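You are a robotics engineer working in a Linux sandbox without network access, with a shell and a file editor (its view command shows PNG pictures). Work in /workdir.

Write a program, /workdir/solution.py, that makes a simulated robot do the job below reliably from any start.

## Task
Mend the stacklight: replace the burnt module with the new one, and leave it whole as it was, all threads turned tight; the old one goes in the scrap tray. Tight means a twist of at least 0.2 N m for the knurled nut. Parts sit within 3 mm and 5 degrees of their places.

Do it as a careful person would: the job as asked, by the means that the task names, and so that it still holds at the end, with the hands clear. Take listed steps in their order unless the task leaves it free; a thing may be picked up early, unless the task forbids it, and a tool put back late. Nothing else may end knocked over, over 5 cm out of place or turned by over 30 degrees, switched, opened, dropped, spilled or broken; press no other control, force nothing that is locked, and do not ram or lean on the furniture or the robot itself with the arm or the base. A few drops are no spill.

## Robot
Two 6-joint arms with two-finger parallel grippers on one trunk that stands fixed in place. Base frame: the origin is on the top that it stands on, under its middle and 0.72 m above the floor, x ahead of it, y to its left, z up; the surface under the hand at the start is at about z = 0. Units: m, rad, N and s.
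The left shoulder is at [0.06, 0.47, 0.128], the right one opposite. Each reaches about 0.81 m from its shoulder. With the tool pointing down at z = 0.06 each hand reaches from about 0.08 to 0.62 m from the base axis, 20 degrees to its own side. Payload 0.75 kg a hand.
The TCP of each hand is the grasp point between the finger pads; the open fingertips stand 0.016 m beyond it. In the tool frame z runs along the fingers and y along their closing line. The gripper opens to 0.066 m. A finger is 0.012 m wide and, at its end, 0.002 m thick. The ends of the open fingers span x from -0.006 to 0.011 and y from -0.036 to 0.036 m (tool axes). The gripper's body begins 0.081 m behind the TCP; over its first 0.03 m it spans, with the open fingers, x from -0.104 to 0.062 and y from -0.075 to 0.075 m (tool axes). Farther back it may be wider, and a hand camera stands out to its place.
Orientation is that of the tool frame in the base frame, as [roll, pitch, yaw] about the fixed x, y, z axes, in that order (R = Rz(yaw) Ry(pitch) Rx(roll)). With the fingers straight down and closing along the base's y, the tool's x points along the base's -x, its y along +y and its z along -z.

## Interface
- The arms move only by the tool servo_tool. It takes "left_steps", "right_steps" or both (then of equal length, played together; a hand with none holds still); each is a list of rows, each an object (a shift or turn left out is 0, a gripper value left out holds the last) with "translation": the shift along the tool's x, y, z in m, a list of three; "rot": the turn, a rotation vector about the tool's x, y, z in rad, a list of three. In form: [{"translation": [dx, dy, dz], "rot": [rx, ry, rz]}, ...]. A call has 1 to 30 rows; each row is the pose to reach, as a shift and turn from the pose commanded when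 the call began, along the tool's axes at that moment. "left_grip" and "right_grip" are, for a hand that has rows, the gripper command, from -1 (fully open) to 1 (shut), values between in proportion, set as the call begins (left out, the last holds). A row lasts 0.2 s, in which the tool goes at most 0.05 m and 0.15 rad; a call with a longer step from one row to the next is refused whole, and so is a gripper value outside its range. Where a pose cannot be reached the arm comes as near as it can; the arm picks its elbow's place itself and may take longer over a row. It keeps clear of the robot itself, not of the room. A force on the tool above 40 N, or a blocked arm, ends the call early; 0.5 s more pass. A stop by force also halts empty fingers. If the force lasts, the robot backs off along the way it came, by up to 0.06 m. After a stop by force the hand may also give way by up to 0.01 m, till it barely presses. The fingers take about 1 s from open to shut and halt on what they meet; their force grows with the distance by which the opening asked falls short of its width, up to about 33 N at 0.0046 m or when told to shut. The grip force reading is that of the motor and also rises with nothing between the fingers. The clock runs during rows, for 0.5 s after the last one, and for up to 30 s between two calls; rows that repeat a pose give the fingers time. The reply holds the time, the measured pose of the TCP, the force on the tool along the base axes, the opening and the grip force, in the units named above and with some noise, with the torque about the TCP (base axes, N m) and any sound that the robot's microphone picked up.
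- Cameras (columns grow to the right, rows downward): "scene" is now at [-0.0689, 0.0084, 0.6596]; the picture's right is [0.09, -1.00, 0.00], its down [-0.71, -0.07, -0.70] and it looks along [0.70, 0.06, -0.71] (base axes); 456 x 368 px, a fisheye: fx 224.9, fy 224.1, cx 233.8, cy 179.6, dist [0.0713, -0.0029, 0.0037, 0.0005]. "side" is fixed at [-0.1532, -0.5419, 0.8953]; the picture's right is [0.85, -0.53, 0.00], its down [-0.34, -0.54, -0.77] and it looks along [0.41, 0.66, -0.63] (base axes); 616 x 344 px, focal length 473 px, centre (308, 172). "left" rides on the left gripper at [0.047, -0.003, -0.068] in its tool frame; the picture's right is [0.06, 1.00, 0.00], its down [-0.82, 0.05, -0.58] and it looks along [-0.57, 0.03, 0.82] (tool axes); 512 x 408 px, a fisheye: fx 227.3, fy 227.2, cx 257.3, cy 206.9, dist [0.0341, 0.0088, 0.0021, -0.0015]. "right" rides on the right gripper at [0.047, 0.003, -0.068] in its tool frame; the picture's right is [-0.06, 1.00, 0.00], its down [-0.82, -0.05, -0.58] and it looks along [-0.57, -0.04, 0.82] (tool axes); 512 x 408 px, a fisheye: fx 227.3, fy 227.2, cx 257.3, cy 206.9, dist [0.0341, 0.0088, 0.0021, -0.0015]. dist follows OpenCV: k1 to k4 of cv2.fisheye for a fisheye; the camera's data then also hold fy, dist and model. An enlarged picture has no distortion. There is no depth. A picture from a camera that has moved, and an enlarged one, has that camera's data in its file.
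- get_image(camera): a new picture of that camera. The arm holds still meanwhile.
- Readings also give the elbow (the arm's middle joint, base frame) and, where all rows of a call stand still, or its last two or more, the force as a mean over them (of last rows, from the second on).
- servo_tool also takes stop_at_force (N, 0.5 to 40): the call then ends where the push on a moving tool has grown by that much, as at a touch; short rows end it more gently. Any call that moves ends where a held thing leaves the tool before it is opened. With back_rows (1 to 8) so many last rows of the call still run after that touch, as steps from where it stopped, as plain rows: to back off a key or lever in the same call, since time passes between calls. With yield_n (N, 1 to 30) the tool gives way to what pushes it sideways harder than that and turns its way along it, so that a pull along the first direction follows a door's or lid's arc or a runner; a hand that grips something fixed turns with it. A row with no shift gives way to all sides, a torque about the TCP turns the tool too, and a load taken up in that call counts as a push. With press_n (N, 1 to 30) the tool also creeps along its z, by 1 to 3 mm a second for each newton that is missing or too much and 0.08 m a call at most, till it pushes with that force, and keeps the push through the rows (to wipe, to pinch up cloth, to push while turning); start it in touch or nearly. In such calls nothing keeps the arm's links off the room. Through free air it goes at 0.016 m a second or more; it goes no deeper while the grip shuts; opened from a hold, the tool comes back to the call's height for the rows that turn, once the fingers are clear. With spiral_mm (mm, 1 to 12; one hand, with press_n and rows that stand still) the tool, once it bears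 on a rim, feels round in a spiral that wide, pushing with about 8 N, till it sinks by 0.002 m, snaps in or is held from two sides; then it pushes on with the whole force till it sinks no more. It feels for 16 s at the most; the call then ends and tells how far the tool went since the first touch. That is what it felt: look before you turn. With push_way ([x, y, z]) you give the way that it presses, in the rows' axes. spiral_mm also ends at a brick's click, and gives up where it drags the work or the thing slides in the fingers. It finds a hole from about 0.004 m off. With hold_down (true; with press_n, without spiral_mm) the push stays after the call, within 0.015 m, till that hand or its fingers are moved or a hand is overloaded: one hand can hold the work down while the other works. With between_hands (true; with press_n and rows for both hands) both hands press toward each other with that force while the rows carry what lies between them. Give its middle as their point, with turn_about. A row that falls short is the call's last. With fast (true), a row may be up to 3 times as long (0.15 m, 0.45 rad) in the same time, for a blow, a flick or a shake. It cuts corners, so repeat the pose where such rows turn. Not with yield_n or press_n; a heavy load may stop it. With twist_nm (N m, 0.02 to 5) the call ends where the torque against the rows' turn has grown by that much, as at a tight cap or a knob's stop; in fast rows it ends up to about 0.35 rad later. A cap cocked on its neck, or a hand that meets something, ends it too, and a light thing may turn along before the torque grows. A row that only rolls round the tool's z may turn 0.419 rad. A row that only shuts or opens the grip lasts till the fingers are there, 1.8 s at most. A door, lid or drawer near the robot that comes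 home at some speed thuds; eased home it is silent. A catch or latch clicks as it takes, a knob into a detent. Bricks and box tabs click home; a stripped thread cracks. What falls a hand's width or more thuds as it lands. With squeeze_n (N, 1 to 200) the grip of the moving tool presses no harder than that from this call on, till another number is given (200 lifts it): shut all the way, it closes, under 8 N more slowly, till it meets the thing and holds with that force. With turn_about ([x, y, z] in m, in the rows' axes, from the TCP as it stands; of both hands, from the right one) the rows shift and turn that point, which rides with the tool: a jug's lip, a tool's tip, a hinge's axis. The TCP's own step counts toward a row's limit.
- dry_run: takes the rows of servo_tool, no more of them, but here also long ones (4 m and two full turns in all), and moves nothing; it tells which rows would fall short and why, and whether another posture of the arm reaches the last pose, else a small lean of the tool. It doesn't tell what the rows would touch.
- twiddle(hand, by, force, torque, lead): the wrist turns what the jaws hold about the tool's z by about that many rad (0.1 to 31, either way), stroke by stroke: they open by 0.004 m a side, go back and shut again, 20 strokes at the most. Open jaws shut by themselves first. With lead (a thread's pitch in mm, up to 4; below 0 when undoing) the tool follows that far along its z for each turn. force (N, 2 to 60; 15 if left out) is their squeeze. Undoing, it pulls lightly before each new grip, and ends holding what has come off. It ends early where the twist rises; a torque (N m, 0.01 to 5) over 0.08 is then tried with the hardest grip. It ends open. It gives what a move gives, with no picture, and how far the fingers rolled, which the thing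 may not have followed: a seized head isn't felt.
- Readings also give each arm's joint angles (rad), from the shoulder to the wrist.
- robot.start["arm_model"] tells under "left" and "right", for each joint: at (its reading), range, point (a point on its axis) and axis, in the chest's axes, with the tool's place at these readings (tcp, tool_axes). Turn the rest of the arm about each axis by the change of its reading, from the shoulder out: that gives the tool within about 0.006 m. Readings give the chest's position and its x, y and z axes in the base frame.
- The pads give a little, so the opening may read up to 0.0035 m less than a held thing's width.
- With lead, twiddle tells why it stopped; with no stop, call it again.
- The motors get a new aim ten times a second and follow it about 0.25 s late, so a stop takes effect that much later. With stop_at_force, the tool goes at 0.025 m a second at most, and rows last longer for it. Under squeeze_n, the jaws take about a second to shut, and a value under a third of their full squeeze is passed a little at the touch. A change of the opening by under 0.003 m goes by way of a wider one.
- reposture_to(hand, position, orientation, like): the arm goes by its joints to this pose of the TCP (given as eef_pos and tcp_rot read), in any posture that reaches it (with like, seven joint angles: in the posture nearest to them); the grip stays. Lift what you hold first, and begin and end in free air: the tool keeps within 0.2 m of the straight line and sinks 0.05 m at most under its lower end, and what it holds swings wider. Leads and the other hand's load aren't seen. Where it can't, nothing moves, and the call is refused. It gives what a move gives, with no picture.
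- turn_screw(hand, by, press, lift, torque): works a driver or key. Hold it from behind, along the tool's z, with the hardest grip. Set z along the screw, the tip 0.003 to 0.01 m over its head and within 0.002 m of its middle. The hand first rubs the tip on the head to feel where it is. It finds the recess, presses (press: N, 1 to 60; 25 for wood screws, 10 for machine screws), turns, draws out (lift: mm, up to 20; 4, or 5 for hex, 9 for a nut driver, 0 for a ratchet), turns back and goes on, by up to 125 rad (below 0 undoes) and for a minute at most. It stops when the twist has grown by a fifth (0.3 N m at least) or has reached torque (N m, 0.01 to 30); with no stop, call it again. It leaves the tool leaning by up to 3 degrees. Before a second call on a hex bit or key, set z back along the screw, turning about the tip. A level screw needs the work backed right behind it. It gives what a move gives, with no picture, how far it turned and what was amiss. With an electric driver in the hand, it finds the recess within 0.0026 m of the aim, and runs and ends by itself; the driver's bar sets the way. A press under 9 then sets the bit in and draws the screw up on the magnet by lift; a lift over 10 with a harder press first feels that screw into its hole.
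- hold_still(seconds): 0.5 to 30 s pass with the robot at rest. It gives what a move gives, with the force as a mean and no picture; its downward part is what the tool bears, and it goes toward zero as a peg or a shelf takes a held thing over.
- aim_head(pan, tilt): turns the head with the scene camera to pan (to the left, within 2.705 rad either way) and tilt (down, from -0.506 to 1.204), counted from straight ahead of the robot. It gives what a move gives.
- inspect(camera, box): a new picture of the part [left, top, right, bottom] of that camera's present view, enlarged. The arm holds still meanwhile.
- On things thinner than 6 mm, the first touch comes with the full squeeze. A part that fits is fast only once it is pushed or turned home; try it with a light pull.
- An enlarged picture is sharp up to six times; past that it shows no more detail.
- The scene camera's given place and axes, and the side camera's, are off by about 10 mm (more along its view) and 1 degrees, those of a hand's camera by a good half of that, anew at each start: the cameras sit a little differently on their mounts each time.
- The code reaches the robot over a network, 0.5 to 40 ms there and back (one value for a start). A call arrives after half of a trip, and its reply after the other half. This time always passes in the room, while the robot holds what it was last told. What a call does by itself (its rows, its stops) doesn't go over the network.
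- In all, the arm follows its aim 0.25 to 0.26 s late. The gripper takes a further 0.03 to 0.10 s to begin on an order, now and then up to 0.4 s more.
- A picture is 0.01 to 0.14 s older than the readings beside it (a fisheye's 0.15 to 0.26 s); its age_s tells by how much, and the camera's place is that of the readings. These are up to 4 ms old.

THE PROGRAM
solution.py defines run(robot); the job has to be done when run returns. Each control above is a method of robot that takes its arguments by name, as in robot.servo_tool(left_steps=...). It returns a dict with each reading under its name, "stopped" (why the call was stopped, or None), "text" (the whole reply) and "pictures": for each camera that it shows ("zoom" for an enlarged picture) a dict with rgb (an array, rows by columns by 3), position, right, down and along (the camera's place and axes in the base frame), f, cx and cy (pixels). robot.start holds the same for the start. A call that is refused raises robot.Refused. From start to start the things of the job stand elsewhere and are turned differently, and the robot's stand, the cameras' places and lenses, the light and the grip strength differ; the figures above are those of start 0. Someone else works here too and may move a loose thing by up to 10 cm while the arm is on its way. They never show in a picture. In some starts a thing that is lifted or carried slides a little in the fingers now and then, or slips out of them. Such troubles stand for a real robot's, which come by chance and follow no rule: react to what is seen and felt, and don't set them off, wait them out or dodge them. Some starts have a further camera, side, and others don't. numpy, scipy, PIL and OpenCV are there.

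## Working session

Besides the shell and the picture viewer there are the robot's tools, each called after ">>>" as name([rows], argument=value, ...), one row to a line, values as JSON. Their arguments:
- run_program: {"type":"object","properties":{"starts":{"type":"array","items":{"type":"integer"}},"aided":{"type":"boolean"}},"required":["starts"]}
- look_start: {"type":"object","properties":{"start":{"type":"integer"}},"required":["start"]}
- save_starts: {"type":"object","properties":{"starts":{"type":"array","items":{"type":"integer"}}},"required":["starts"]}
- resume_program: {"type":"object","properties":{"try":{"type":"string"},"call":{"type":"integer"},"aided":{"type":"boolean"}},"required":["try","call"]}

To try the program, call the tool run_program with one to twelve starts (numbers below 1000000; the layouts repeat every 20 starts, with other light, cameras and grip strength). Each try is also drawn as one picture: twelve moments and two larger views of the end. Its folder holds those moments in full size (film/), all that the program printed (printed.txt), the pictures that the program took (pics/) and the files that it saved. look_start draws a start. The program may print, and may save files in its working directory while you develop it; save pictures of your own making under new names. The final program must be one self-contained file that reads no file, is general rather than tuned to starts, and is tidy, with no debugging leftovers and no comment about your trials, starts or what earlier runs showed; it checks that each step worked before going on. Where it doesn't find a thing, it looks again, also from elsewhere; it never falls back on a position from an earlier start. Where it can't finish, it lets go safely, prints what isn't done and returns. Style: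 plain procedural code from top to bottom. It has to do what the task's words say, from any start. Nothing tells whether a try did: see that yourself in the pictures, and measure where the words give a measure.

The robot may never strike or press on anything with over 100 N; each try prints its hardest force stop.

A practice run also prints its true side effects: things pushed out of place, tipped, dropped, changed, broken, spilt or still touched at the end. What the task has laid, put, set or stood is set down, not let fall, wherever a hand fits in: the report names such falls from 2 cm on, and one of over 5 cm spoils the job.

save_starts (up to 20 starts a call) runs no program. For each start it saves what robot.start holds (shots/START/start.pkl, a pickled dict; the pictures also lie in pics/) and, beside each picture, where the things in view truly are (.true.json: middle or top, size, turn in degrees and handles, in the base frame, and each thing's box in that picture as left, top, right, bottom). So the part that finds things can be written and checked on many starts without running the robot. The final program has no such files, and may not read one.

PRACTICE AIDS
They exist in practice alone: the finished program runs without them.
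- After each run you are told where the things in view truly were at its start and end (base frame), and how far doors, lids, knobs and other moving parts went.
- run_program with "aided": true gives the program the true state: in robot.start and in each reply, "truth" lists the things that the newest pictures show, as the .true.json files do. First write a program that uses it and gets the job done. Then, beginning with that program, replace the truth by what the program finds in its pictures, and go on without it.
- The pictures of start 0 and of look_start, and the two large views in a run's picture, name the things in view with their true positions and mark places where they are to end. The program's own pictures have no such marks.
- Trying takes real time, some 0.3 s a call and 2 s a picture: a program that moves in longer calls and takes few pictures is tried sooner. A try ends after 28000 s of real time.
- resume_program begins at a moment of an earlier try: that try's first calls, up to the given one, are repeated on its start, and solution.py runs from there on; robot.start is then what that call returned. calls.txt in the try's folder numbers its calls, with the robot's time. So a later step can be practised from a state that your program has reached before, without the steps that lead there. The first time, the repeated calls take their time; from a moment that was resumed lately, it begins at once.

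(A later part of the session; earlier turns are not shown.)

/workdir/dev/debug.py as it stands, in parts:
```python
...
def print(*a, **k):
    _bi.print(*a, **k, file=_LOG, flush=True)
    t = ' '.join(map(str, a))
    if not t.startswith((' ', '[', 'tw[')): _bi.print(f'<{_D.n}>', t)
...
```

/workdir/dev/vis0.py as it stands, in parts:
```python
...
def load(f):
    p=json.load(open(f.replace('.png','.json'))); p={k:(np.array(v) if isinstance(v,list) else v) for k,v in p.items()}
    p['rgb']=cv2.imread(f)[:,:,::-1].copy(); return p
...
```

```bash
cd /workdir && sed -n 850,1270p src.py
```

```text
        shift(job, arm, arm.aim[1] @ [0.012, 0, -0.008])
    raise GiveUp("the hand's camera does not show the stacklight")


def on_rod(job, height):
    """The point of the rod at that height above the bench."""
    return job.nut_home + (height - PARTS["nut"]["top"]) * job.upright[:, 2]


def height_on_rod(job, point):
    return PARTS["nut"]["top"] + (point - job.nut_home) @ job.upright[:, 2]


def over_stack(job):
    """The working hand's pose for looking down on the stacklight."""
    return on_rod(job, 0.256), job.work


def look_on_stack(job, part):
    """Measures the topmost part of the stacklight. Gives how far it is above its seat, or None where it isn't there."""
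    for rise in (0, 0.012):
        travel(job, job.worker, above(over_stack(job), rise))
        pose = look_at(job, job.worker, part, [(on_rod(job, part.top + 0.003), job.upright)], (0.005, 0.007), 0.003)
        if pose is not None and height_on_rod(job, pose[0]) > part.top - 0.007:
            part.pose = pose
            return height_on_rod(job, pose[0]) - part.top
    return None


def choose_worker(job):
    """The arm, heading and least lean with which a hand can work all along the rod."""
    others = tall_things(job)
    others = others[apart(others, job.foot) > 0.04]
    for lean in np.radians([0, 15, 20, 25, 30, 35]):
        for arm in sorted(job.arms.values(), key=lambda arm: apart(arm.shoulder, job.foot)):
            yaw = np.radians(30) * np.round(heading(job.foot - arm.shoulder) / np.radians(30))
            tests = [(job.foot + z * UP, facing(yaw + spin, lean))
                     for z, spin in ((0.28, 0), (0.13, 0), (0.235, -0.9), (0.235, 0.9))]
            if all(room(arm, pose, others) > 0.01 for pose in tests):
                return arm, yaw, lean
    raise GiveUp("the stacklight is out of reach")


def measure_stacklight(job, arm, yaw, lean):
    """Makes this arm the working one, and measures the rod's place and direction with its camera."""
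    job.worker, job.lean, job.work, job.upright = arm, lean, facing(yaw, lean), np.eye(3)
    job.nut_home = job.foot + PARTS["nut"]["top"] * UP
    travel(job, arm, (on_rod(job, 0.275), job.work))
    calibrate_camera(job, arm)
    for span, tilt, height in (((0.05, 0.015), 0.05, 0.256), ((0.012, 0.008), 0.003, 0.245), ((0.006,) * 2, 0.003, 0)):
        measure_rod(job, span, tilt)
        job.work = job.upright @ facing(yaw, lean)
        if height:
            close_in(job, arm, (on_rod(job, height), job.work))
    job.foot = job.nut_home * [1, 1, 0]


def find_stacklight(job):
    """Finds the stacklight from the head, then measures it with the hand that is to work on it."""
    for arm in job.arms.values():
        glide(job, arm, [(arm.home[0] * [1, 1, 0] + arm.aim[0][2] * UP, arm.home[1]), arm.home])
    for pan in (0.1, 0.6, -0.5):
        job.robot.aim_head(pan=pan, tilt=1.0)
        picture = as_picture(job.robot.get_image(camera="scene")["pictures"]["scene"])
        job.foot = spot_stacklight(picture)
        if job.foot is not None:
            break
    else:
        raise GiveUp("the stacklight is nowhere to be seen")
    job.leaflet = leaflet_points(picture)
    for arm in job.arms.values():
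        arm.outboard = room_outboard(picture, arm)
    job.robot.aim_head(pan=float(0.6 * heading(job.foot)), tilt=1.05)
    rows, columns = picture.rgb.shape[:2]
    job.scene_box = [columns // 2 - 150, rows // 2 - 150, columns // 2 + 150, rows // 2 + 150]
    seen_at = spot_stacklight(survey(job))
    seen_at = job.foot if seen_at is None else seen_at

    measure_stacklight(job, *choose_worker(job))
    arm, yaw, lean = choose_worker(job)
    if arm is not job.worker or lean != job.lean:
        measure_stacklight(job, arm, yaw, lean)
    job.scene_error = job.foot - seen_at
    job.leaflet += job.scene_error
    for part in job.parts.values():
        part.pose, part.grasp = (job.foot, np.eye(3)), (arm, lean)


def vantage_pictures(job):
    """Pictures of the bench: from the head, again with the arms aside, then from the empty working hand."""
    yield survey(job)
    clear_the_view(job)
    yield survey(job)
    arm = job.worker
    for spin in (0, 0.8, -0.8):
        pose = (on_rod(job, 0.27), turn(spin * UP) @ job.work)
        if arm.held is None and posture(arm, pose):
            travel(job, arm, pose)
            yield hand_picture(job, arm)
    clear_the_view(job)
    yield survey(job)


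# ---------------------------------------------------------------- gripping and setting down

def pad_point(part):
    """The point of the tool frame that lies on a gripped part's axis. The nut's axis is the wrist's own."""
    return np.array([0.0 if part.name == "nut" else 0.002, 0.0, TIP - part.depth / 2])


def grip_pose(part, pose, axes):
    """The tool pose with these axes at which the fingertips reach the part's grip depth below its top."""
    centre, upright = pose[0], pose[1][:, 2]
    lowest = min(axes @ (np.array([x, 0, TIP]) - pad_point(part)) @ upright for x in TIP_X)
    return centre - (part.depth + lowest) * upright - axes @ pad_point(part), axes


def foot_in_hand(part):
    """The middle of a held part's underside, in the tool frame."""
    centre, axes = part.in_hand
    return centre - part.height * axes[:, 2]


def grip_depth(part):
    """How far the fingertips reach below a held part's top."""
    centre, axes = part.in_hand
    return max((centre - [x, 0, TIP]) @ axes[:, 2] for x in TIP_X)


def holding_pose(part, foot, upright, axes):
    """The tool pose near these axes that has the held part stand along upright with its underside at foot."""
    axes = swing(axes @ part.in_hand[1][:, 2], upright) @ axes
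    return foot - axes @ foot_in_hand(part), axes


def ease_off(job, arm):
    """Raises the hand just clear of what it bears on. Fingertips that open or shut on the mat would drag the arm."""
    height = tool_pose(job, arm)[0][2]
    for _ in range(12):
        if tool_pose(job, arm)[0][2] < height + 0.001:
            shift(job, arm, 0.0015 * UP)


def reach_down(job, arm, part, point, goal, axis, leeway):
    """Lowers the open fingers around a part. They may touch down within leeway of the goal."""
    if lower(job, arm, point, goal, axis, 0.004):
        position, axes = tool_pose(job, arm)
        if (position + axes @ point - goal)[2] > leeway:
            raise Setback(f"the fingers met something on the way to the {part.name}")
        ease_off(job, arm)


def reach_around(job, arm, part, axes, tilt):
    """From above a part, brings the open fingers down on both sides of it."""
    close_in(job, arm, above(grip_pose(part, part.pose, axes), part.depth + 0.009))
    pose = look_at(job, arm, part, [part.pose], (0.01, 0.005), tilt)
    if pose is None:
        raise Setback(f"the {part.name} is no longer under the hand")
    part.pose = pose
    goal = grip_pose(part, pose, axes)[0] + axes @ pad_point(part)
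    reach_down(job, arm, part, pad_point(part), goal, pose[1][:, 2], 0.003)


def take_hold(job, arm, part):
    """Shuts the fingers on the part between them."""
    position, axes = tool_pose(job, arm)
    part.in_hand = ((part.pose[0] - position) @ axes * [1, 0, 1], axes.T @ part.pose[1])
    set_fingers(job, arm, 0)
    if job.reading["stopped"] or not -0.006 < grip_width(job, arm) - 2 * part.radius < 0.003:
        raise Setback(f"the fingers did not close on the {part.name}")
    arm.held, part.doubtful = part, False


def let_go(job, arm, lead, height):
    """Opens the fingers, takes the push off the arm and rises."""
    set_fingers(job, arm, OPENING, lead)
    shift(job, arm, height * UP)


def put_down(job, arm):
    """Lowers the hand straight down until what it holds bears on something, and lets go."""
    lower(job, arm, np.zeros(3), tool_pose(job, arm)[0] * [1, 1, 0], UP, 0.004, 0.3)
    ease_off(job, arm)
    set_fingers(job, arm, min(grip_width(job, arm) + 0.016, OPENING))
    shift(job, arm, 0.07 * UP)
    set_fingers(job, arm, OPENING)


def bench_upright(job, arm, place):
    """The true upright as this arm reads it over a place: its reading error turns with it about the shoulder."""
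    if arm is not job.worker:
        return UP
    return turn((heading(place - arm.shoulder) - heading(job.foot - arm.shoulder)) * UP) @ job.upright[:, 2]


def room_over(job, grasp, place):
    """The room that a grasp (an arm and its hand's lean) has when it comes down on a place of the bench."""
    arm, lean = grasp
    axes, things = facing(heading(place - arm.shoulder), lean), tall_things(job)
    return min(room(arm, (place + z * UP, axes), things) for z in (0.025, 0.12))


def set_down_pose(job, arm, part, place, margin):
    """A tool pose that stands the held part on place and keeps that far from things, or None."""
    things = tall_things(job)
    for spin in (0, 0.5, -0.5, 1.0, -1.0, 1.6, -1.6, 2.2, -2.2, 2.7, -2.7):
        axes = facing(heading(place - arm.shoulder) + spin, part.lean)
        pose = holding_pose(part, place, bench_upright(job, arm, place), axes)
        if min(room(arm, above(pose, z), things) for z in (0, 0.04, 0.08)) > margin:
            return pose
    return None


def stand_on(job, arm, part, place, pose):
    """From above place, lowers the held part until it stands there, and lets go."""
    with suppress(Setback):
        look_in_hand(job, arm)
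    upright = bench_upright(job, arm, place)
    pose = holding_pose(part, place, upright, pose[1])
    close_in(job, arm, above(pose, 0.018))
    lead = lower(job, arm, foot_in_hand(part), place - 0.02 * UP, upright, steer=0.3)
    position, axes = tool_pose(job, arm)
    foot = position + axes @ foot_in_hand(part)
    if not lead or foot[2] > place[2] + 0.014:
        shift(job, arm, 0.06 * UP)
        raise Setback(f"the {part.name} did not come to stand where it should")
    part.place, part.pose, part.gripped = "bench", (foot + part.height * upright, swing(UP, upright)), axes
    let_go(job, arm, lead, 0.07)


def free_places(job, arm, part, picture):
    """Free patches of the mat, best first: near the stacklight and within easy reach of the arms that go there."""
    free = (top_view(picture, colour_masks(picture)["mat"], 0) > 0.5).astype(np.uint8)
    space = CELL * cv2.distanceTransform(cv2.medianBlur(free, 3), cv2.DIST_L2, 5)
    for other in job.parts.values():
        if other.place == "bench":
            space = np.minimum(space, apart(GRID, other.pose[0]) - other.radius)
    farther = np.maximum(apart(GRID, arm.shoulder), apart(GRID, part.grasp[0].shoulder))
    awkward = abs(farther - np.clip(farther, 0.27, 0.48))
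    cost = apart(GRID, job.foot) + 0.6 * farther + 2 * awkward - 1.5 * np.minimum(space, 0.075)
    cost[(space < 0.048) | (apart(GRID, job.foot) < 0.11) | (GRID[..., 0] < 0.1) | (farther > 0.62)] = np.inf
    while np.isfinite(cost.min()):
        place, _ = best_cell(-cost)
        cost[apart(GRID, place) < 0.018] = np.inf
        yield place


def park(job, arm, part):
    """Sets the held part down on a free patch of the mat, where the grasp that it needs next can take it."""
    for margin in (0.03, 0.03, 0.015):
        for place in free_places(job, arm, part, survey(job)):
            pose = room_over(job, part.grasp, place) > margin and set_down_pose(job, arm, part, place, margin)
            if pose and plan_route(job, arm, above(pose, 0.06)) is not None:
                travel(job, arm, above(pose, 0.06))
                stand_on(job, arm, part, place, pose)
                return
        clear_the_view(job)
    raise GiveUp(f"there is no free place for the {part.name}")


def find_tray(job):
    for picture in vantage_pictures(job):
        tray = spot_tray(picture)
        if tray is not None:
            return tray
    raise GiveUp("the scrap tray is nowhere to be seen")


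def scrap(job, arm, part):
    """Sets the held part down in the tray, or parks it for another grasp where this one has no room there."""
    tray = find_tray(job)
    grasps = [(other, lean) for other in job.arms.values() for lean in np.radians([0, 15, 25])]
    part.grasp = max(grasps, key=lambda grasp: min(room_over(job, grasp, tray), 0.035) - 0.01 * grasp[1])
    best = room_over(job, part.grasp, tray)
    if best < 0.008:
        raise GiveUp("the scrap tray is out of reach")
    pose = set_down_pose(job, arm, part, tray, min(0.02, 0.6 * best))
    if pose is None:
        park(job, arm, part)
        return
    travel(job, arm, above(pose, 0.075))
    picture = survey(job)
    if top_view(picture, colour_masks(picture)["mat"], 0.02)[apart(GRID, tray) < 0.045].mean() > 0.03:
        clear_the_view(job)
        raise Setback("the scrap tray has been moved")
    stand_on(job, arm, part, tray, pose)
    clear_the_view(job)
    if apart(find_tray(job), part.pose[0]) < 0.035:
        part.place = "tray"


def plan_pick(job, part, picture):
    """The arm and tool axes for picking a part off the bench, and their lean; best first."""
    things = tall_things(job)
    centre = part.pose[0]
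    clutter = 1 - top_view(picture, colour_masks(picture)["mat"], 0)
    shadow = unit((centre - picture.position) * [1, 1, 0]) * 0.3 * part.height
    clutter[apart(GRID, centre + shadow) < part.radius + 0.012] = 0
    clutter = mean_around(clutter, 0, 0.012)
    options = []
    for arm in job.arms.values():
        outward = heading(centre - arm.shoulder)
        for lean in {part.grasp[1], *np.radians([0, 15, -15, 25, -25, 35, -35])}:
            direct = arm is part.grasp[0] and lean == part.grasp[1]
            for spin in np.radians(np.arange(-150, 151, 15)):
                axes = swing(UP, bench_upright(job, arm, centre)) @ facing(outward + spin, lean)
                pose = grip_pose(part, part.pose, axes)
                gap = min(room(arm, above(pose, z), things) for z in (0, 0.035, 0.07))
                if gap < 0.006:
                    continue
                tips = [centre + side * (OPENING / 2 + 0.008) * axes[:, 1] for side in (-1, 1)]
                cells = np.round((np.array(tips) - GRID[0, 0])[:, :2] / CELL).astype(int)
                crowd = clutter[tuple(np.clip(cells, 0, np.array(clutter.shape) - 1).T)].max()
                twist = abs(spin) if part.gripped is None else np.linalg.norm(turn_vector(axes @ part.gripped.T))
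                cost = (0 if direct else 1 + 0.3 * (arm is not part.grasp[0]) + abs(lean)) + 0.15 * twist
                options.append((cost + 0.8 * crowd + 90 * max(0.028 - gap, 0), arm, axes, lean))
    return [option[1:] for option in sorted(options, key=lambda option: option[0])]


def hover_over(job, part, picture):
    """Brings a hand above where a part is thought to stand and measures it. Gives that arm and its axes, or None."""
    for span in ((0.03, 0.012), (0.012, 0.01)):
        for arm, axes, lean in plan_pick(job, part, picture)[:12]:
            pose = above(grip_pose(part, part.pose, axes), part.depth + 0.05)
            if plan_route(job, arm, pose) is not None:
                break
        else:
            return None
        guess = (part.pose[0], swing(UP, bench_upright(job, arm, part.pose[0])))
        travel(job, arm, pose)
        calibrate_camera(job, arm)
        found = look_at(job, arm, part, [guess], span, 0.03, loose=True)
        if found is None:
            return None
        part.pose, part.lean = found, lean
        grip = grip_pose(part, found, axes)
        if not is_standing(found) or min(room(arm, above(grip, z), tall_things(job)) for z in (0, 0.03)) > 0.015:
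            break
    return arm, axes


def find_on_bench(job, part):
    """Looks for a loose part until a hand hovers over it. Gives that arm and its axes, or None."""
    last_seen = part.pose
    for picture in vantage_pictures(job):
        part.pose = last_seen
        places = spot_part(job, picture, part)
        if part.place != "unknown" and not any(apart(place, last_seen[0]) < 0.025 for place in places[:1]):
            places.insert(0, last_seen[0])
        part.place = "unknown"
        for place in places:
            part.pose = (place, np.eye(3))
            hover = hover_over(job, part, picture)
            if hover:
                return hover
    part.pose = last_seen
    return None


def pick_up(job, part):
    """Lifts a part off the bench, unless it turns out to have fallen over or to sit on the stacklight."""
    hover = find_on_bench(job, part)
    if hover is None:
        check_seat(job, part)
        if part.place == "unknown":
            raise GiveUp(f"the {part.name} is nowhere to be found within reach")
    elif is_standing(part.pose):
        arm, axes = hover
        reach_around(job, arm, part, axes, 0.03)
        take_hold(job, arm, part)
        part.place = "hand"
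        shift(job, arm, 0.06 * UP)
    else:
        part.place = "fallen"


# ---------------------------------------------------------------- standing a fallen part up

def body_middle(part, pose):
    """The middle of a part's widest body."""
    return pose[0] - part.bodies[0][1] / 2 * pose[1][:, 2]


def resting_height(part, pose):
    return part.radius if abs(pose[1][2, 2]) < 0.5 else part.bodies[0][1] / 2


def rest_on_bench(job, arm, part):
    """Slides a fallen part's measured pose along the camera's sight to about the height at which it must rest."""
    position, axes = tool_pose(job, arm)
    middle = body_middle(part, part.pose)
    sight = middle - position - axes @ arm.mount[0]
    excess = middle[2] - resting_height(part, part.pose)
    part.pose = (part.pose[0] - (excess - np.clip(excess, -0.003, 0.003)) * sight / sight[2], part.pose[1])


def pinch_pose(part, pose, axes):
    """The tool pose with these axes that has a fallen part's widest body between the fingertips."""
    below = min(0.011, resting_height(part, pose) - 0.002) - np.ptp(TIP_X) / 2 * abs(axes[2, 0])
    return body_middle(part, pose) - axes @ [np.mean(TIP_X), 0, TIP + below / axes[2, 2]], axes


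def low_things(picture, part):
    """Points on whatever is not bare mat around a part, taken to be as high as the tray."""
    clutter = cv2.medianBlur((top_view(picture, colour_masks(picture)["mat"], 0.01) < 0.5).astype(np.uint8), 5)
    distance = apart(GRID, part.pose[0])
    points = GRID[::4, ::4][((clutter > 0) & (distance > 1.6 * part.radius + 0.025) & (distance < 0.22))[::4, ::4]]
    return np.vstack([points + 0.015 * UP, points + 0.035 * UP])


def pinches(job, part, pose, lean, things, margin):
    """The ways to pinch a fallen part with the wrist leaning over its top face, best first: (arm, yaw, tool pose)."""
    top = pose[1][:, 2]
    if top[2] < -0.5:
        skews = range(0, 360, 30)
    elif part.name == "nut":
        skews = (0,) if lean else (0, -25, 25)
    else:
        skews = (0, 180)
    options = []
    for arm, skew, roll in product(job.arms.values(), np.radians(skews), (0, np.pi)):
```

```bash
cd /workdir && sed -n 1270,1666p src.py
```

```text
    for arm, skew, roll in product(job.arms.values(), np.radians(skews), (0, np.pi)):
        yaw = heading(top) + skew
        grip = pinch_pose(part, pose, facing(yaw + np.pi, lean) @ turn(roll * UP))
        gap = min(room(arm, above(grip, z), things) for z in (0, 0.04, 0.08))
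        if gap > margin:
            cost = apart(pose[0], arm.shoulder) + 0.03 * abs(posture(arm, grip).roll) - 10 * min(gap, 0.025)
            options.append((cost + (0 if lean else 0.4 * abs(np.sin(skew))), arm, yaw, grip))
    return [option[1:] for option in sorted(options, key=lambda option: option[0])]


def plan_landings(job, part, pinch, tip, picture, things):
    """Free places, each with a tool pose over it that has turned the pinched part by the angle tip towards standing.

    Where the part will not stand yet, it is laid so that it can be turned further.
    """
    arm, yaw, grip = pinch
    lying, middle = part.pose, body_middle(part, part.pose)
    tipping = turn(tip * np.cross(level(yaw), UP))
    for place in free_places(job, arm, part, picture):
        for spin in np.radians([0, 30, -30, 60, -60, 90, -90, 120, -120, 150, -150, 180]):
            change = turn(spin * UP) @ tipping
            pose, left = ((place + 0.013 * UP + change @ (p - middle), change @ axes) for p, axes in (grip, lying))
            if (min(room(arm, above(pose, z), things) for z in (0, 0.04, 0.08)) > 0.015
                    and (is_standing(left) or pinches(job, part, left, TIPPING_LEAN, things, 0.025))):
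                yield place, pose


def move_fallen(job, part, pinch, landings):
    """Pinches a fallen part, carries it to the first of the landings that it has a way to, and lets go."""
    arm, _, (_, axes) = pinch
    travel(job, arm, above(pinch[2], 0.065))
    calibrate_camera(job, arm)
    for span in ((0.016, 0.008), (0.006, 0.005)):
        pose = look_at(job, arm, part, [part.pose], span, 0.08)
        if pose is None:
            raise Setback(f"the {part.name} is no longer under the hand")
        part.pose = pose
        rest_on_bench(job, arm, part)
        grip = pinch_pose(part, part.pose, axes)
        close_in(job, arm, above(grip, part.radius + 0.017))
    if part.name == "nut":
        set_fingers(job, arm, 0.048)
    reach_down(job, arm, part, np.zeros(3), grip[0], UP, 0.006)
    take_hold(job, arm, part)
    shift(job, arm, 0.08 * UP)
    for place, landing in islice(landings, 12):
        if plan_route(job, arm, above(landing, 0.06)) is not None:
            break
    travel(job, arm, above(landing, 0.06))
    close_in(job, arm, above(landing, 0.03))
    put_down(job, arm)
    part.place, part.pose, part.gripped = "tipped", (place + part.height * UP, np.eye(3)), None


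def tip_over(job, part):
    """Turns a fallen part towards standing. Moves it elsewhere where there is no room for that, or after a failure."""
    clear_the_view(job)
    picture = survey(job)
    part.pose = above(part.pose, resting_height(part, part.pose) - body_middle(part, part.pose)[2])
    things = np.vstack([tall_things(job), low_things(picture, part)])
    ways = [(TIPPING_LEAN, 2 * TIPPING_LEAN)] + [(share * TIPPING_LEAN, 0) for share in (0, -0.5, 0.5, -1, 1)]
    for lean, tip in np.roll(ways, -part.failures, axis=0):
        for pinch in pinches(job, part, part.pose, lean, things if lean else tall_things(job), 0.008)[:6]:
            landings = plan_landings(job, part, pinch, tip, picture, things)
            first = next(landings, None)
            if first and plan_route(job, pinch[0], above(pinch[2], 0.065)) is not None:
                part.failures += 1
                move_fallen(job, part, pinch, chain([first], landings))
                part.failures = 0
                return
    raise GiveUp(f"the {part.name} has fallen over where no hand can turn it")


# ---------------------------------------------------------------- work on the stacklight

def reach_on_stack(job, part):
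    """Puts the working hand's open fingers around the topmost part of the stacklight."""
    if look_on_stack(job, part) is None:
        raise Setback(f"the {part.name} does not show on top of the stacklight")
    reach_around(job, job.worker, part, job.work, 0.003)


def held_foot(job, part):
    """Where the middle of the held part's underside is."""
    position, axes = tool_pose(job, job.worker)
    return position + axes @ foot_in_hand(part)


def draw_off(job, part):
    """Draws the held part up off the rod."""
    part.place, part.lean = "rod", job.lean
    shift(job, job.worker, on_rod(job, ROD_TOP + 0.025) - held_foot(job, part), 0.015)
    part.place = "hand"
    look_in_hand(job, job.worker)


def take_off(job, part):
    reach_on_stack(job, part)
    take_hold(job, job.worker, part)
    look_in_hand(job, job.worker)
    if not part.depth - 0.004 < grip_depth(part) < part.height - 0.0012:
        raise Setback(f"the fingers hold the {part.name} too high or too low")
    job.seats.setdefault(part.top, part.pose[0] - part.height * job.upright[:, 2])
    draw_off(job, part)


def feel_down(job):
    """Presses lightly down the rod and feels round until the held part slips past what it has caught on.

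    The robot moves the aim along by itself here, and leaves it a little below the tool.
    """
    arm = job.worker
    if play(job, arm, [arm.aim] * 3, press_n=6, spiral_mm=4, push_way=(-job.upright[:, 2] @ arm.aim[1]).tolist()):
        arm.aim = (tool_pose(job, arm)[0] - slack(arm) * job.upright[:, 2], arm.aim[1])


def enter_rod(job, part):
    """Lowers the held part until the rod's end is well inside its hole."""
    arm, upright = job.worker, job.upright[:, 2]
    travel(job, arm, holding_pose(part, on_rod(job, ROD_TOP + 0.025), upright, job.work))
    look_in_hand(job, arm)
    close_in(job, arm, holding_pose(part, on_rod(job, ROD_TOP + 0.011), upright, job.work))
    part.place = "rod"
    if lower(job, arm, foot_in_hand(part), on_rod(job, ROD_TOP - 0.007), upright, 0.002):
        feel_down(job)
    if height_on_rod(job, held_foot(job, part)) > ROD_TOP - 0.004:
        raise Setback(f"the {part.name} does not go on to the rod")


def thread_on(job, part):
    """Slides the held part down the rod until it rests on the one below, or on the thread, and lets go."""
    arm, upright = job.worker, job.upright[:, 2]
    seat = on_rod(job, THREAD_START) if part.name == "nut" else job.seats[part.top]
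    enter_rod(job, part)
    way = seat + 0.012 * upright - held_foot(job, part)
    if way[2] < -0.005:
        play(job, arm, between(arm.aim, (arm.aim[0] + way, arm.aim[1]), np.linspace(0, 1, 9)[1:]), stop_at_force=15)
    lead = lower(job, arm, foot_in_hand(part), seat - 0.008 * upright, upright, 0.002, 0.0)
    if (held_foot(job, part) - seat) @ upright > 0.0035:
        feel_down(job)
        lead = slack(arm)
    if (held_foot(job, part) - seat) @ upright > 0.0055:
        raise Setback(f"the {part.name} sticks on the rod")
    part.place = "stack"
    let_go(job, arm, lead, over_stack(job)[0][2] - tool_pose(job, arm)[0][2] + 0.003)
    check_seat(job, part)


def check_seat(job, part):
    """Looks whether a part sits on the stacklight, and takes it off again where it hangs too high."""
    gap = look_on_stack(job, part)
    part.place = "unknown" if gap is None else "stack"
    if gap is not None and gap > 0.0045 and part.name != "nut":
        take_off(job, part)


def stroke_span(job):
    """From which angle to which the working hand can turn about the rod, anticlockwise from its working pose."""
    others = tall_things(job)
    others = others[apart(others, job.foot) > 0.04]
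    nut, limits = job.parts["nut"], []
    for way in (-0.1, 0.1):
        angle = 0.0
        while abs(angle) < 3:
            axes = turn((angle + way) * job.upright[:, 2]) @ job.work
            pose = grip_pose(nut, (on_rod(job, nut.top + 0.011), job.upright), axes)
            if room(job.worker, pose, others) < 0.015 or room(job.worker, above(pose, -0.011), others) < 0.015:
                break
            angle += way
        limits.append(angle)
    return limits


def spin_hand(job, angle, follow=False, step=None, **options):
    """Turns the working hand anticlockwise about the rod, following the thread if asked. False where it was stopped."""
    arm, nut = job.worker, job.parts["nut"]
    position, axes = arm.aim
    axis = job.upright[:, 2] if job.lean else -axes[:, 2]
    count = max(int(np.ceil(abs(angle) / min(step or 1, 0.14 if job.lean else 0.4))), 1)
    poses = []
    for turned in angle * np.arange(1, count + 1) / count:
        new = turn(turned * axis) @ axes
        poses.append((position + (axes - new) @ pad_point(nut) + follow * turned * PITCH / (2 * np.pi) * axis, new))
    return play(job, arm, poses, **options)


def hand_angle(job, span):
    """How far the working hand stands turned anticlockwise from its working pose."""
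    closing, home = job.worker.aim[1][:, 1], job.work[:, 1]
    angle = np.arctan2(np.cross(home, closing) @ job.upright[:, 2], home @ closing)
    middle = np.mean(span)
    return middle + (angle - middle + np.pi) % (2 * np.pi) - np.pi


def regrip_nut(job, span, angle):
    """Lets go of the nut, turns the hand to that angle, centres it on the nut and grips again."""
    arm, nut = job.worker, job.parts["nut"]
    set_fingers(job, arm, 0.046 if job.lean else 0.038)
    spin_hand(job, angle - hand_angle(job, span))
    pose = look_at(job, arm, nut, [(nut.pose[0], job.upright)], (0.005, 0.004), 0.003)
    if pose is None:
        raise Setback("the nut does not show between the fingers")
    nut.pose = pose
    position, axes = tool_pose(job, arm)
    off = grip_pose(nut, pose, axes)[0] - position
    if np.linalg.norm(off) > 0.0012:
        shift(job, arm, 0.8 * off)
    take_hold(job, arm, nut)


def nut_comes_off(job):
    """Tries the gripped nut with a light pull."""
    arm, upright = job.worker, job.upright[:, 2]
    before, pulled = tool_pose(job, arm)[0], 0.0
    while pulled < 0.005 + slack(arm) and upthrust(job, arm) > -16:
        shift(job, arm, 0.0025 * upright)
        pulled += 0.0025
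        if (tool_pose(job, arm)[0] - before) @ upright > 0.0035:
            return True
    shift(job, arm, -pulled * upright)
    return False


def unscrew(job):
    """Undoes the nut stroke by stroke and lifts it off."""
    nut, span = job.parts["nut"], stroke_span(job)
    reach_on_stack(job, nut)
    while job.undone < 14 * 2 * np.pi:
        regrip_nut(job, span, span[0])
        spin_hand(job, span[1] - span[0], follow=True)
        job.undone += span[1] - span[0]
        if job.undone > 5.5 * 2 * np.pi and nut_comes_off(job):
            job.undone = 5.5 * 2 * np.pi
            draw_off(job, nut)
            spin_hand(job, -hand_angle(job, span))
            return
    raise GiveUp("the nut does not come off")


def wrist_twist(job):
    """The torque that the wrist gives clockwise about the fingers."""
    return float(-np.array(job.reading[job.worker.name + "_torque"]) @ tool_pose(job, job.worker)[1][:, 2])


def tightening_stroke(job, span, friction, twists):
    """Turns the gripped nut clockwise through the span, in small steps once it resists. True when it is tight."""
    angle = FINE_TURN
    while hand_angle(job, span) > span[0] + FINE_TURN:
        stop = dict(twist_nm=0.1) if angle > FINE_TURN else {}
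        whole = spin_hand(job, -angle, follow=True, step=0.15, **stop)
        twists.append(wrist_twist(job) - friction)
        if twists[-1] > TIGHT or sum(twist > FIRM for twist in twists) >= 10:
            return True
        angle = min(2.0, hand_angle(job, span) - span[0]) if whole and twists[-1] < 0.07 else FINE_TURN
    return False


def screw_tight(job):
    """Runs the nut down stroke by stroke and turns it tight. Takes it off again where it binds before it is home."""
    arm, nut, span = job.worker, job.parts["nut"], stroke_span(job)
    reach_on_stack(job, nut)
    idle, twists = [], []
    for _ in range(4):
        spin_hand(job, -FINE_TURN)
        idle.append(wrist_twist(job))
    for _ in range(int(16 * 2 * np.pi / (span[1] - span[0]))):
        regrip_nut(job, span, span[1])
        if tightening_stroke(job, span, np.median(idle), twists):
            break
    else:
        raise GiveUp("the nut does not come tight")
    set_fingers(job, arm, 0.046)
    spin_hand(job, -hand_angle(job, span))
    let_go(job, arm, 0, 0.04)
    gap = look_on_stack(job, nut)
    if gap is None:
        raise Setback("the nut does not show on top of the stacklight")
    if gap > 0.003:
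        unscrew(job)
    else:
        nut.place = "tight"


# ---------------------------------------------------------------- the job

def holder(job, part):
    """The arm that truly has this part between its fingers, or None."""
    return next((arm for arm in job.arms.values() if arm.held is part and has_hold(job, arm)), None)


def free_hands(job):
    """Opens both hands and raises them clear of the stacklight and the bench."""
    for arm in job.arms.values():
        if grip_width(job, arm) < OPENING - 0.004:
            if arm.aim[0][2] < 0.04:
                ease_off(job, arm)
            set_fingers(job, arm, OPENING)
        height = over_stack(job)[0][2] if apart(arm.aim[0], job.foot) < 0.03 else 0.09
        if arm.aim[0][2] < height:
            shift(job, arm, (height - arm.aim[0][2]) * UP)


def regain_footing(job, part):
    """After a setback: gets the part in work firmly in hand and off the rod, or lets go and finds out where it is."""
    arm = holder(job, part)
    if arm and part.place == "rod":
        draw_off(job, part)
    if arm and part.place == "hand":
        part.doubtful = True
        if apart(arm.aim[0], job.foot) > 0.03 and arm.aim[0][2] < 0.07:
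            shift(job, arm, 0.05 * UP)
        return
    if arm and part.place == "fallen":
        put_down(job, arm)
    lost_at = next((arm.aim[0] for arm in job.arms.values() if arm.held is part), part.pose[0])
    free_hands(job)
    part.pose, part.place = (lost_at * [1, 1, 0] + part.height * UP, np.eye(3)), "unknown"
    if apart(lost_at, job.foot) < 0.05:
        check_seat(job, part)
    if part.place == "unknown":
        clear_the_view(job)


def next_move(job, part, goal):
    """Does the one thing that brings a part nearer to its goal."""
    arm = holder(job, part)
    if part.place == "stack" and goal == "tight":
        screw_tight(job)
    elif part.place == "stack" and part.name == "nut":
        unscrew(job)
    elif part.place == "stack":
        take_off(job, part)
    elif part.place == "fallen":
        tip_over(job, part)
    elif arm is None:
        pick_up(job, part)
    elif goal == "tray":
        scrap(job, arm, part)
    elif goal != "bench" and arm is job.worker and part.lean == job.lean and not part.doubtful:
        thread_on(job, part)
    else:
        park(job, arm, part)


def bring(job, part, goal):
    """Takes a part from wherever it is to the goal: "bench", "tray", "stack" or, for the nut, "tight"."""
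    trouble = None
    for _ in range(50):
        try:
            if trouble:
                regain_footing(job, part)
                trouble = None
            if part.place == goal:
                return
            next_move(job, part, goal)
        except (Setback, job.robot.Refused) as setback:
            print(f"Setback: {setback}.")
            trouble = setback
    raise GiveUp(str(trouble or f"the {part.name} does not get to its place"))


def withdraw(job):
    """Sets down what a hand still holds, on a free place if there is one, and takes the hands away."""
    for part in job.parts.values():
        arm = holder(job, part)
        if arm and part.place == "hand":
            with suppress(GiveUp, Setback):
                park(job, arm, part)
        if holder(job, part) and part.place != "stack":
            with suppress(Setback):
                put_down(job, arm)
    with suppress(Setback):
        free_hands(job)
        clear_the_view(job)


def run(robot):
    parts = {name: Record(name=name, place="unknown" if name == "new module" else "stack", pose=None, in_hand=None,
                          gripped=None, grasp=None, lean=0.0, doubtful=False, failures=0, **shape)
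             for name, shape in PARTS.items()}
    job = Record(robot=robot, reading=robot.start, parts=parts, seats={}, undone=0.0, scene_error=np.zeros(3),
                 arms={hand: describe_arm(robot.start, hand) for hand in HANDS})
    steps = [(name, "bench") for name in ("nut", "cover", "buzzer", "red module")] + [("burnt module", "tray")]
    steps += [(name, "stack") for name in ("new module", "red module", "buzzer", "cover")] + [("nut", "tight")]
    try:
        find_stacklight(job)
    except (GiveUp, Setback, robot.Refused) as trouble:
        print(f"Stopped: {trouble}. Nothing of the job is done.")
        return
    try:
        while steps:
            bring(job, parts[steps[0][0]], steps[0][1])
            steps.pop(0)
        print("The stacklight is mended.")
    except GiveUp as trouble:
        print(f"Stopped: {trouble}. Not done: {'; '.join(TO_DO[goal].format(name) for name, goal in steps)}.")
    withdraw(job)
```

```bash
cd /workdir && python3 - <<'EOF'
import ast,re
src=open('src.py').read()
t=ast.parse(src)
names=[n.name for n in t.body if isinstance(n,(ast.FunctionDef,ast.ClassDef))]
for n in t.body:
    if isinstance(n,ast.Assign):
        for x in n.targets:
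            names+= [e.id for e in ast.walk(x) if isinstance(e,ast.Name)]
    if isinstance(n,(ast.Import,ast.ImportFrom)):
        names+=[(a.asname or a.name) for a in n.names]
for n in names:
    if len(re.findall(r'\b'+n+r'\b',src))<2: print('unused',n)
# unused locals / args
for f in ast.walk(t):
    if isinstance(f,ast.FunctionDef):
        stores={e.id for e in ast.walk(f) if isinstance(e,ast.Name) and isinstance(e.ctx,ast.Store)}|{a.arg for a in f.args.args}
        loads={e.id for e in ast.walk(f) if isinstance(e,ast.Name) and isinstance(e.ctx,ast.Load)}
        u=stores-loads-{'_'}
        if u: print(f.name,u)
EOF
grep -n "print(\|open(\|truth\|time\.\|save" src.py; ls shots/0 shots/0/pics | head -30
python3 - <<'EOF'
import json,glob
for s in range(20):
    f=glob.glob(f'/workdir/shots/{s}/**/*scene*.true.json',recursive=True)[0]
    d=json.load(open(f))
    d=d if isinstance(d,list) else d.get('things',d)
    if s==0: print(json.dumps(d)[:1500])
EOF
```

```text
1626:            print(f"Setback: {setback}.")
1657:        print(f"Stopped: {trouble}. Nothing of the job is done.")
1663:        print("The stacklight is mended.")
1665:        print(f"Stopped: {trouble}. Not done: {'; '.join(TO_DO[goal].format(name) for name, goal in steps)}.")
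shots/0:
pics
start.pkl

shots/0/pics:
000_left.json
000_left.png
000_left.true.json
000_right.json
000_right.png
000_right.true.json
000_scene.json
000_scene.png
000_scene.true.json
000_side.json
000_side.png
000_side.true.json
[{"name": "green module", "centre": [0.266, 0.14, 0.086], "size": [0.054, 0.054, 0.032], "yaw": -90.0, "tilt": 0, "foot_top_z": [0.07, 0.102], "box": [190, 232, 209, 244]}, {"name": "new module", "centre": [0.15, 0.075, 0.016], "size": [0.054, 0.054, 0.032], "yaw": 59.0, "tilt": 0, "foot_top_z": [0.0, 0.032], "box": [207, 270, 227, 291]}, {"name": "red module", "centre": [0.266, 0.14, 0.15], "size": [0.054, 0.054, 0.032], "yaw": -90.0, "tilt": 0, "foot_top_z": [0.134, 0.166], "box": [187, 220, 206, 233]}, {"name": "buzzer module", "centre": [0.266, 0.14, 0.177], "size": [0.054, 0.054, 0.022], "yaw": -90.0, "tilt": 0, "foot_top_z": [0.166, 0.188], "box": [185, 213, 205, 226]}, {"name": "stacklight cover", "centre": [0.266, 0.14, 0.193], "size": [0.054, 0.054, 0.011], "yaw": -90.0, "tilt": 0, "foot_top_z": [0.188, 0.199], "box": [183, 203, 204, 221]}, {"name": "knurled nut", "centre": [0.266, 0.14, 0.21], "size": [0.026, 0.026, 0.022], "yaw": -90.0, "tilt": 0, "foot_top_z": [0.199, 0.221], "box": [187, 202, 198, 214]}, {"name": "burnt module", "centre": [0.266, 0.14, 0.118], "size": [0.054, 0.054, 0.032], "yaw": -90.0, "tilt": 0, "foot_top_z": [0.102, 0.134], "box": [189, 226, 208, 239]}, {"name": "scrap tray", "top": [0.341, -0.015, 0.004], "size": [0.112, 0.102], "yaw": -90.0}, {"name": "thumb nut", "centre": [0.216, -0.43, 0.011], "size": [0.026, 0.026, 0.022], "yaw": -90.0, "tilt": 0, "foot_top_z": [0.0, 0.022], "box": [368, 259, 379, 269]}, {"name": "flanged bush", "centre
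```

```bash
cd /workdir && cp src.py solution.py && cmp src.py solution.py && python3 -c "import ast;ast.parse(open('solution.py').read())"
```

```text
(no output)
```

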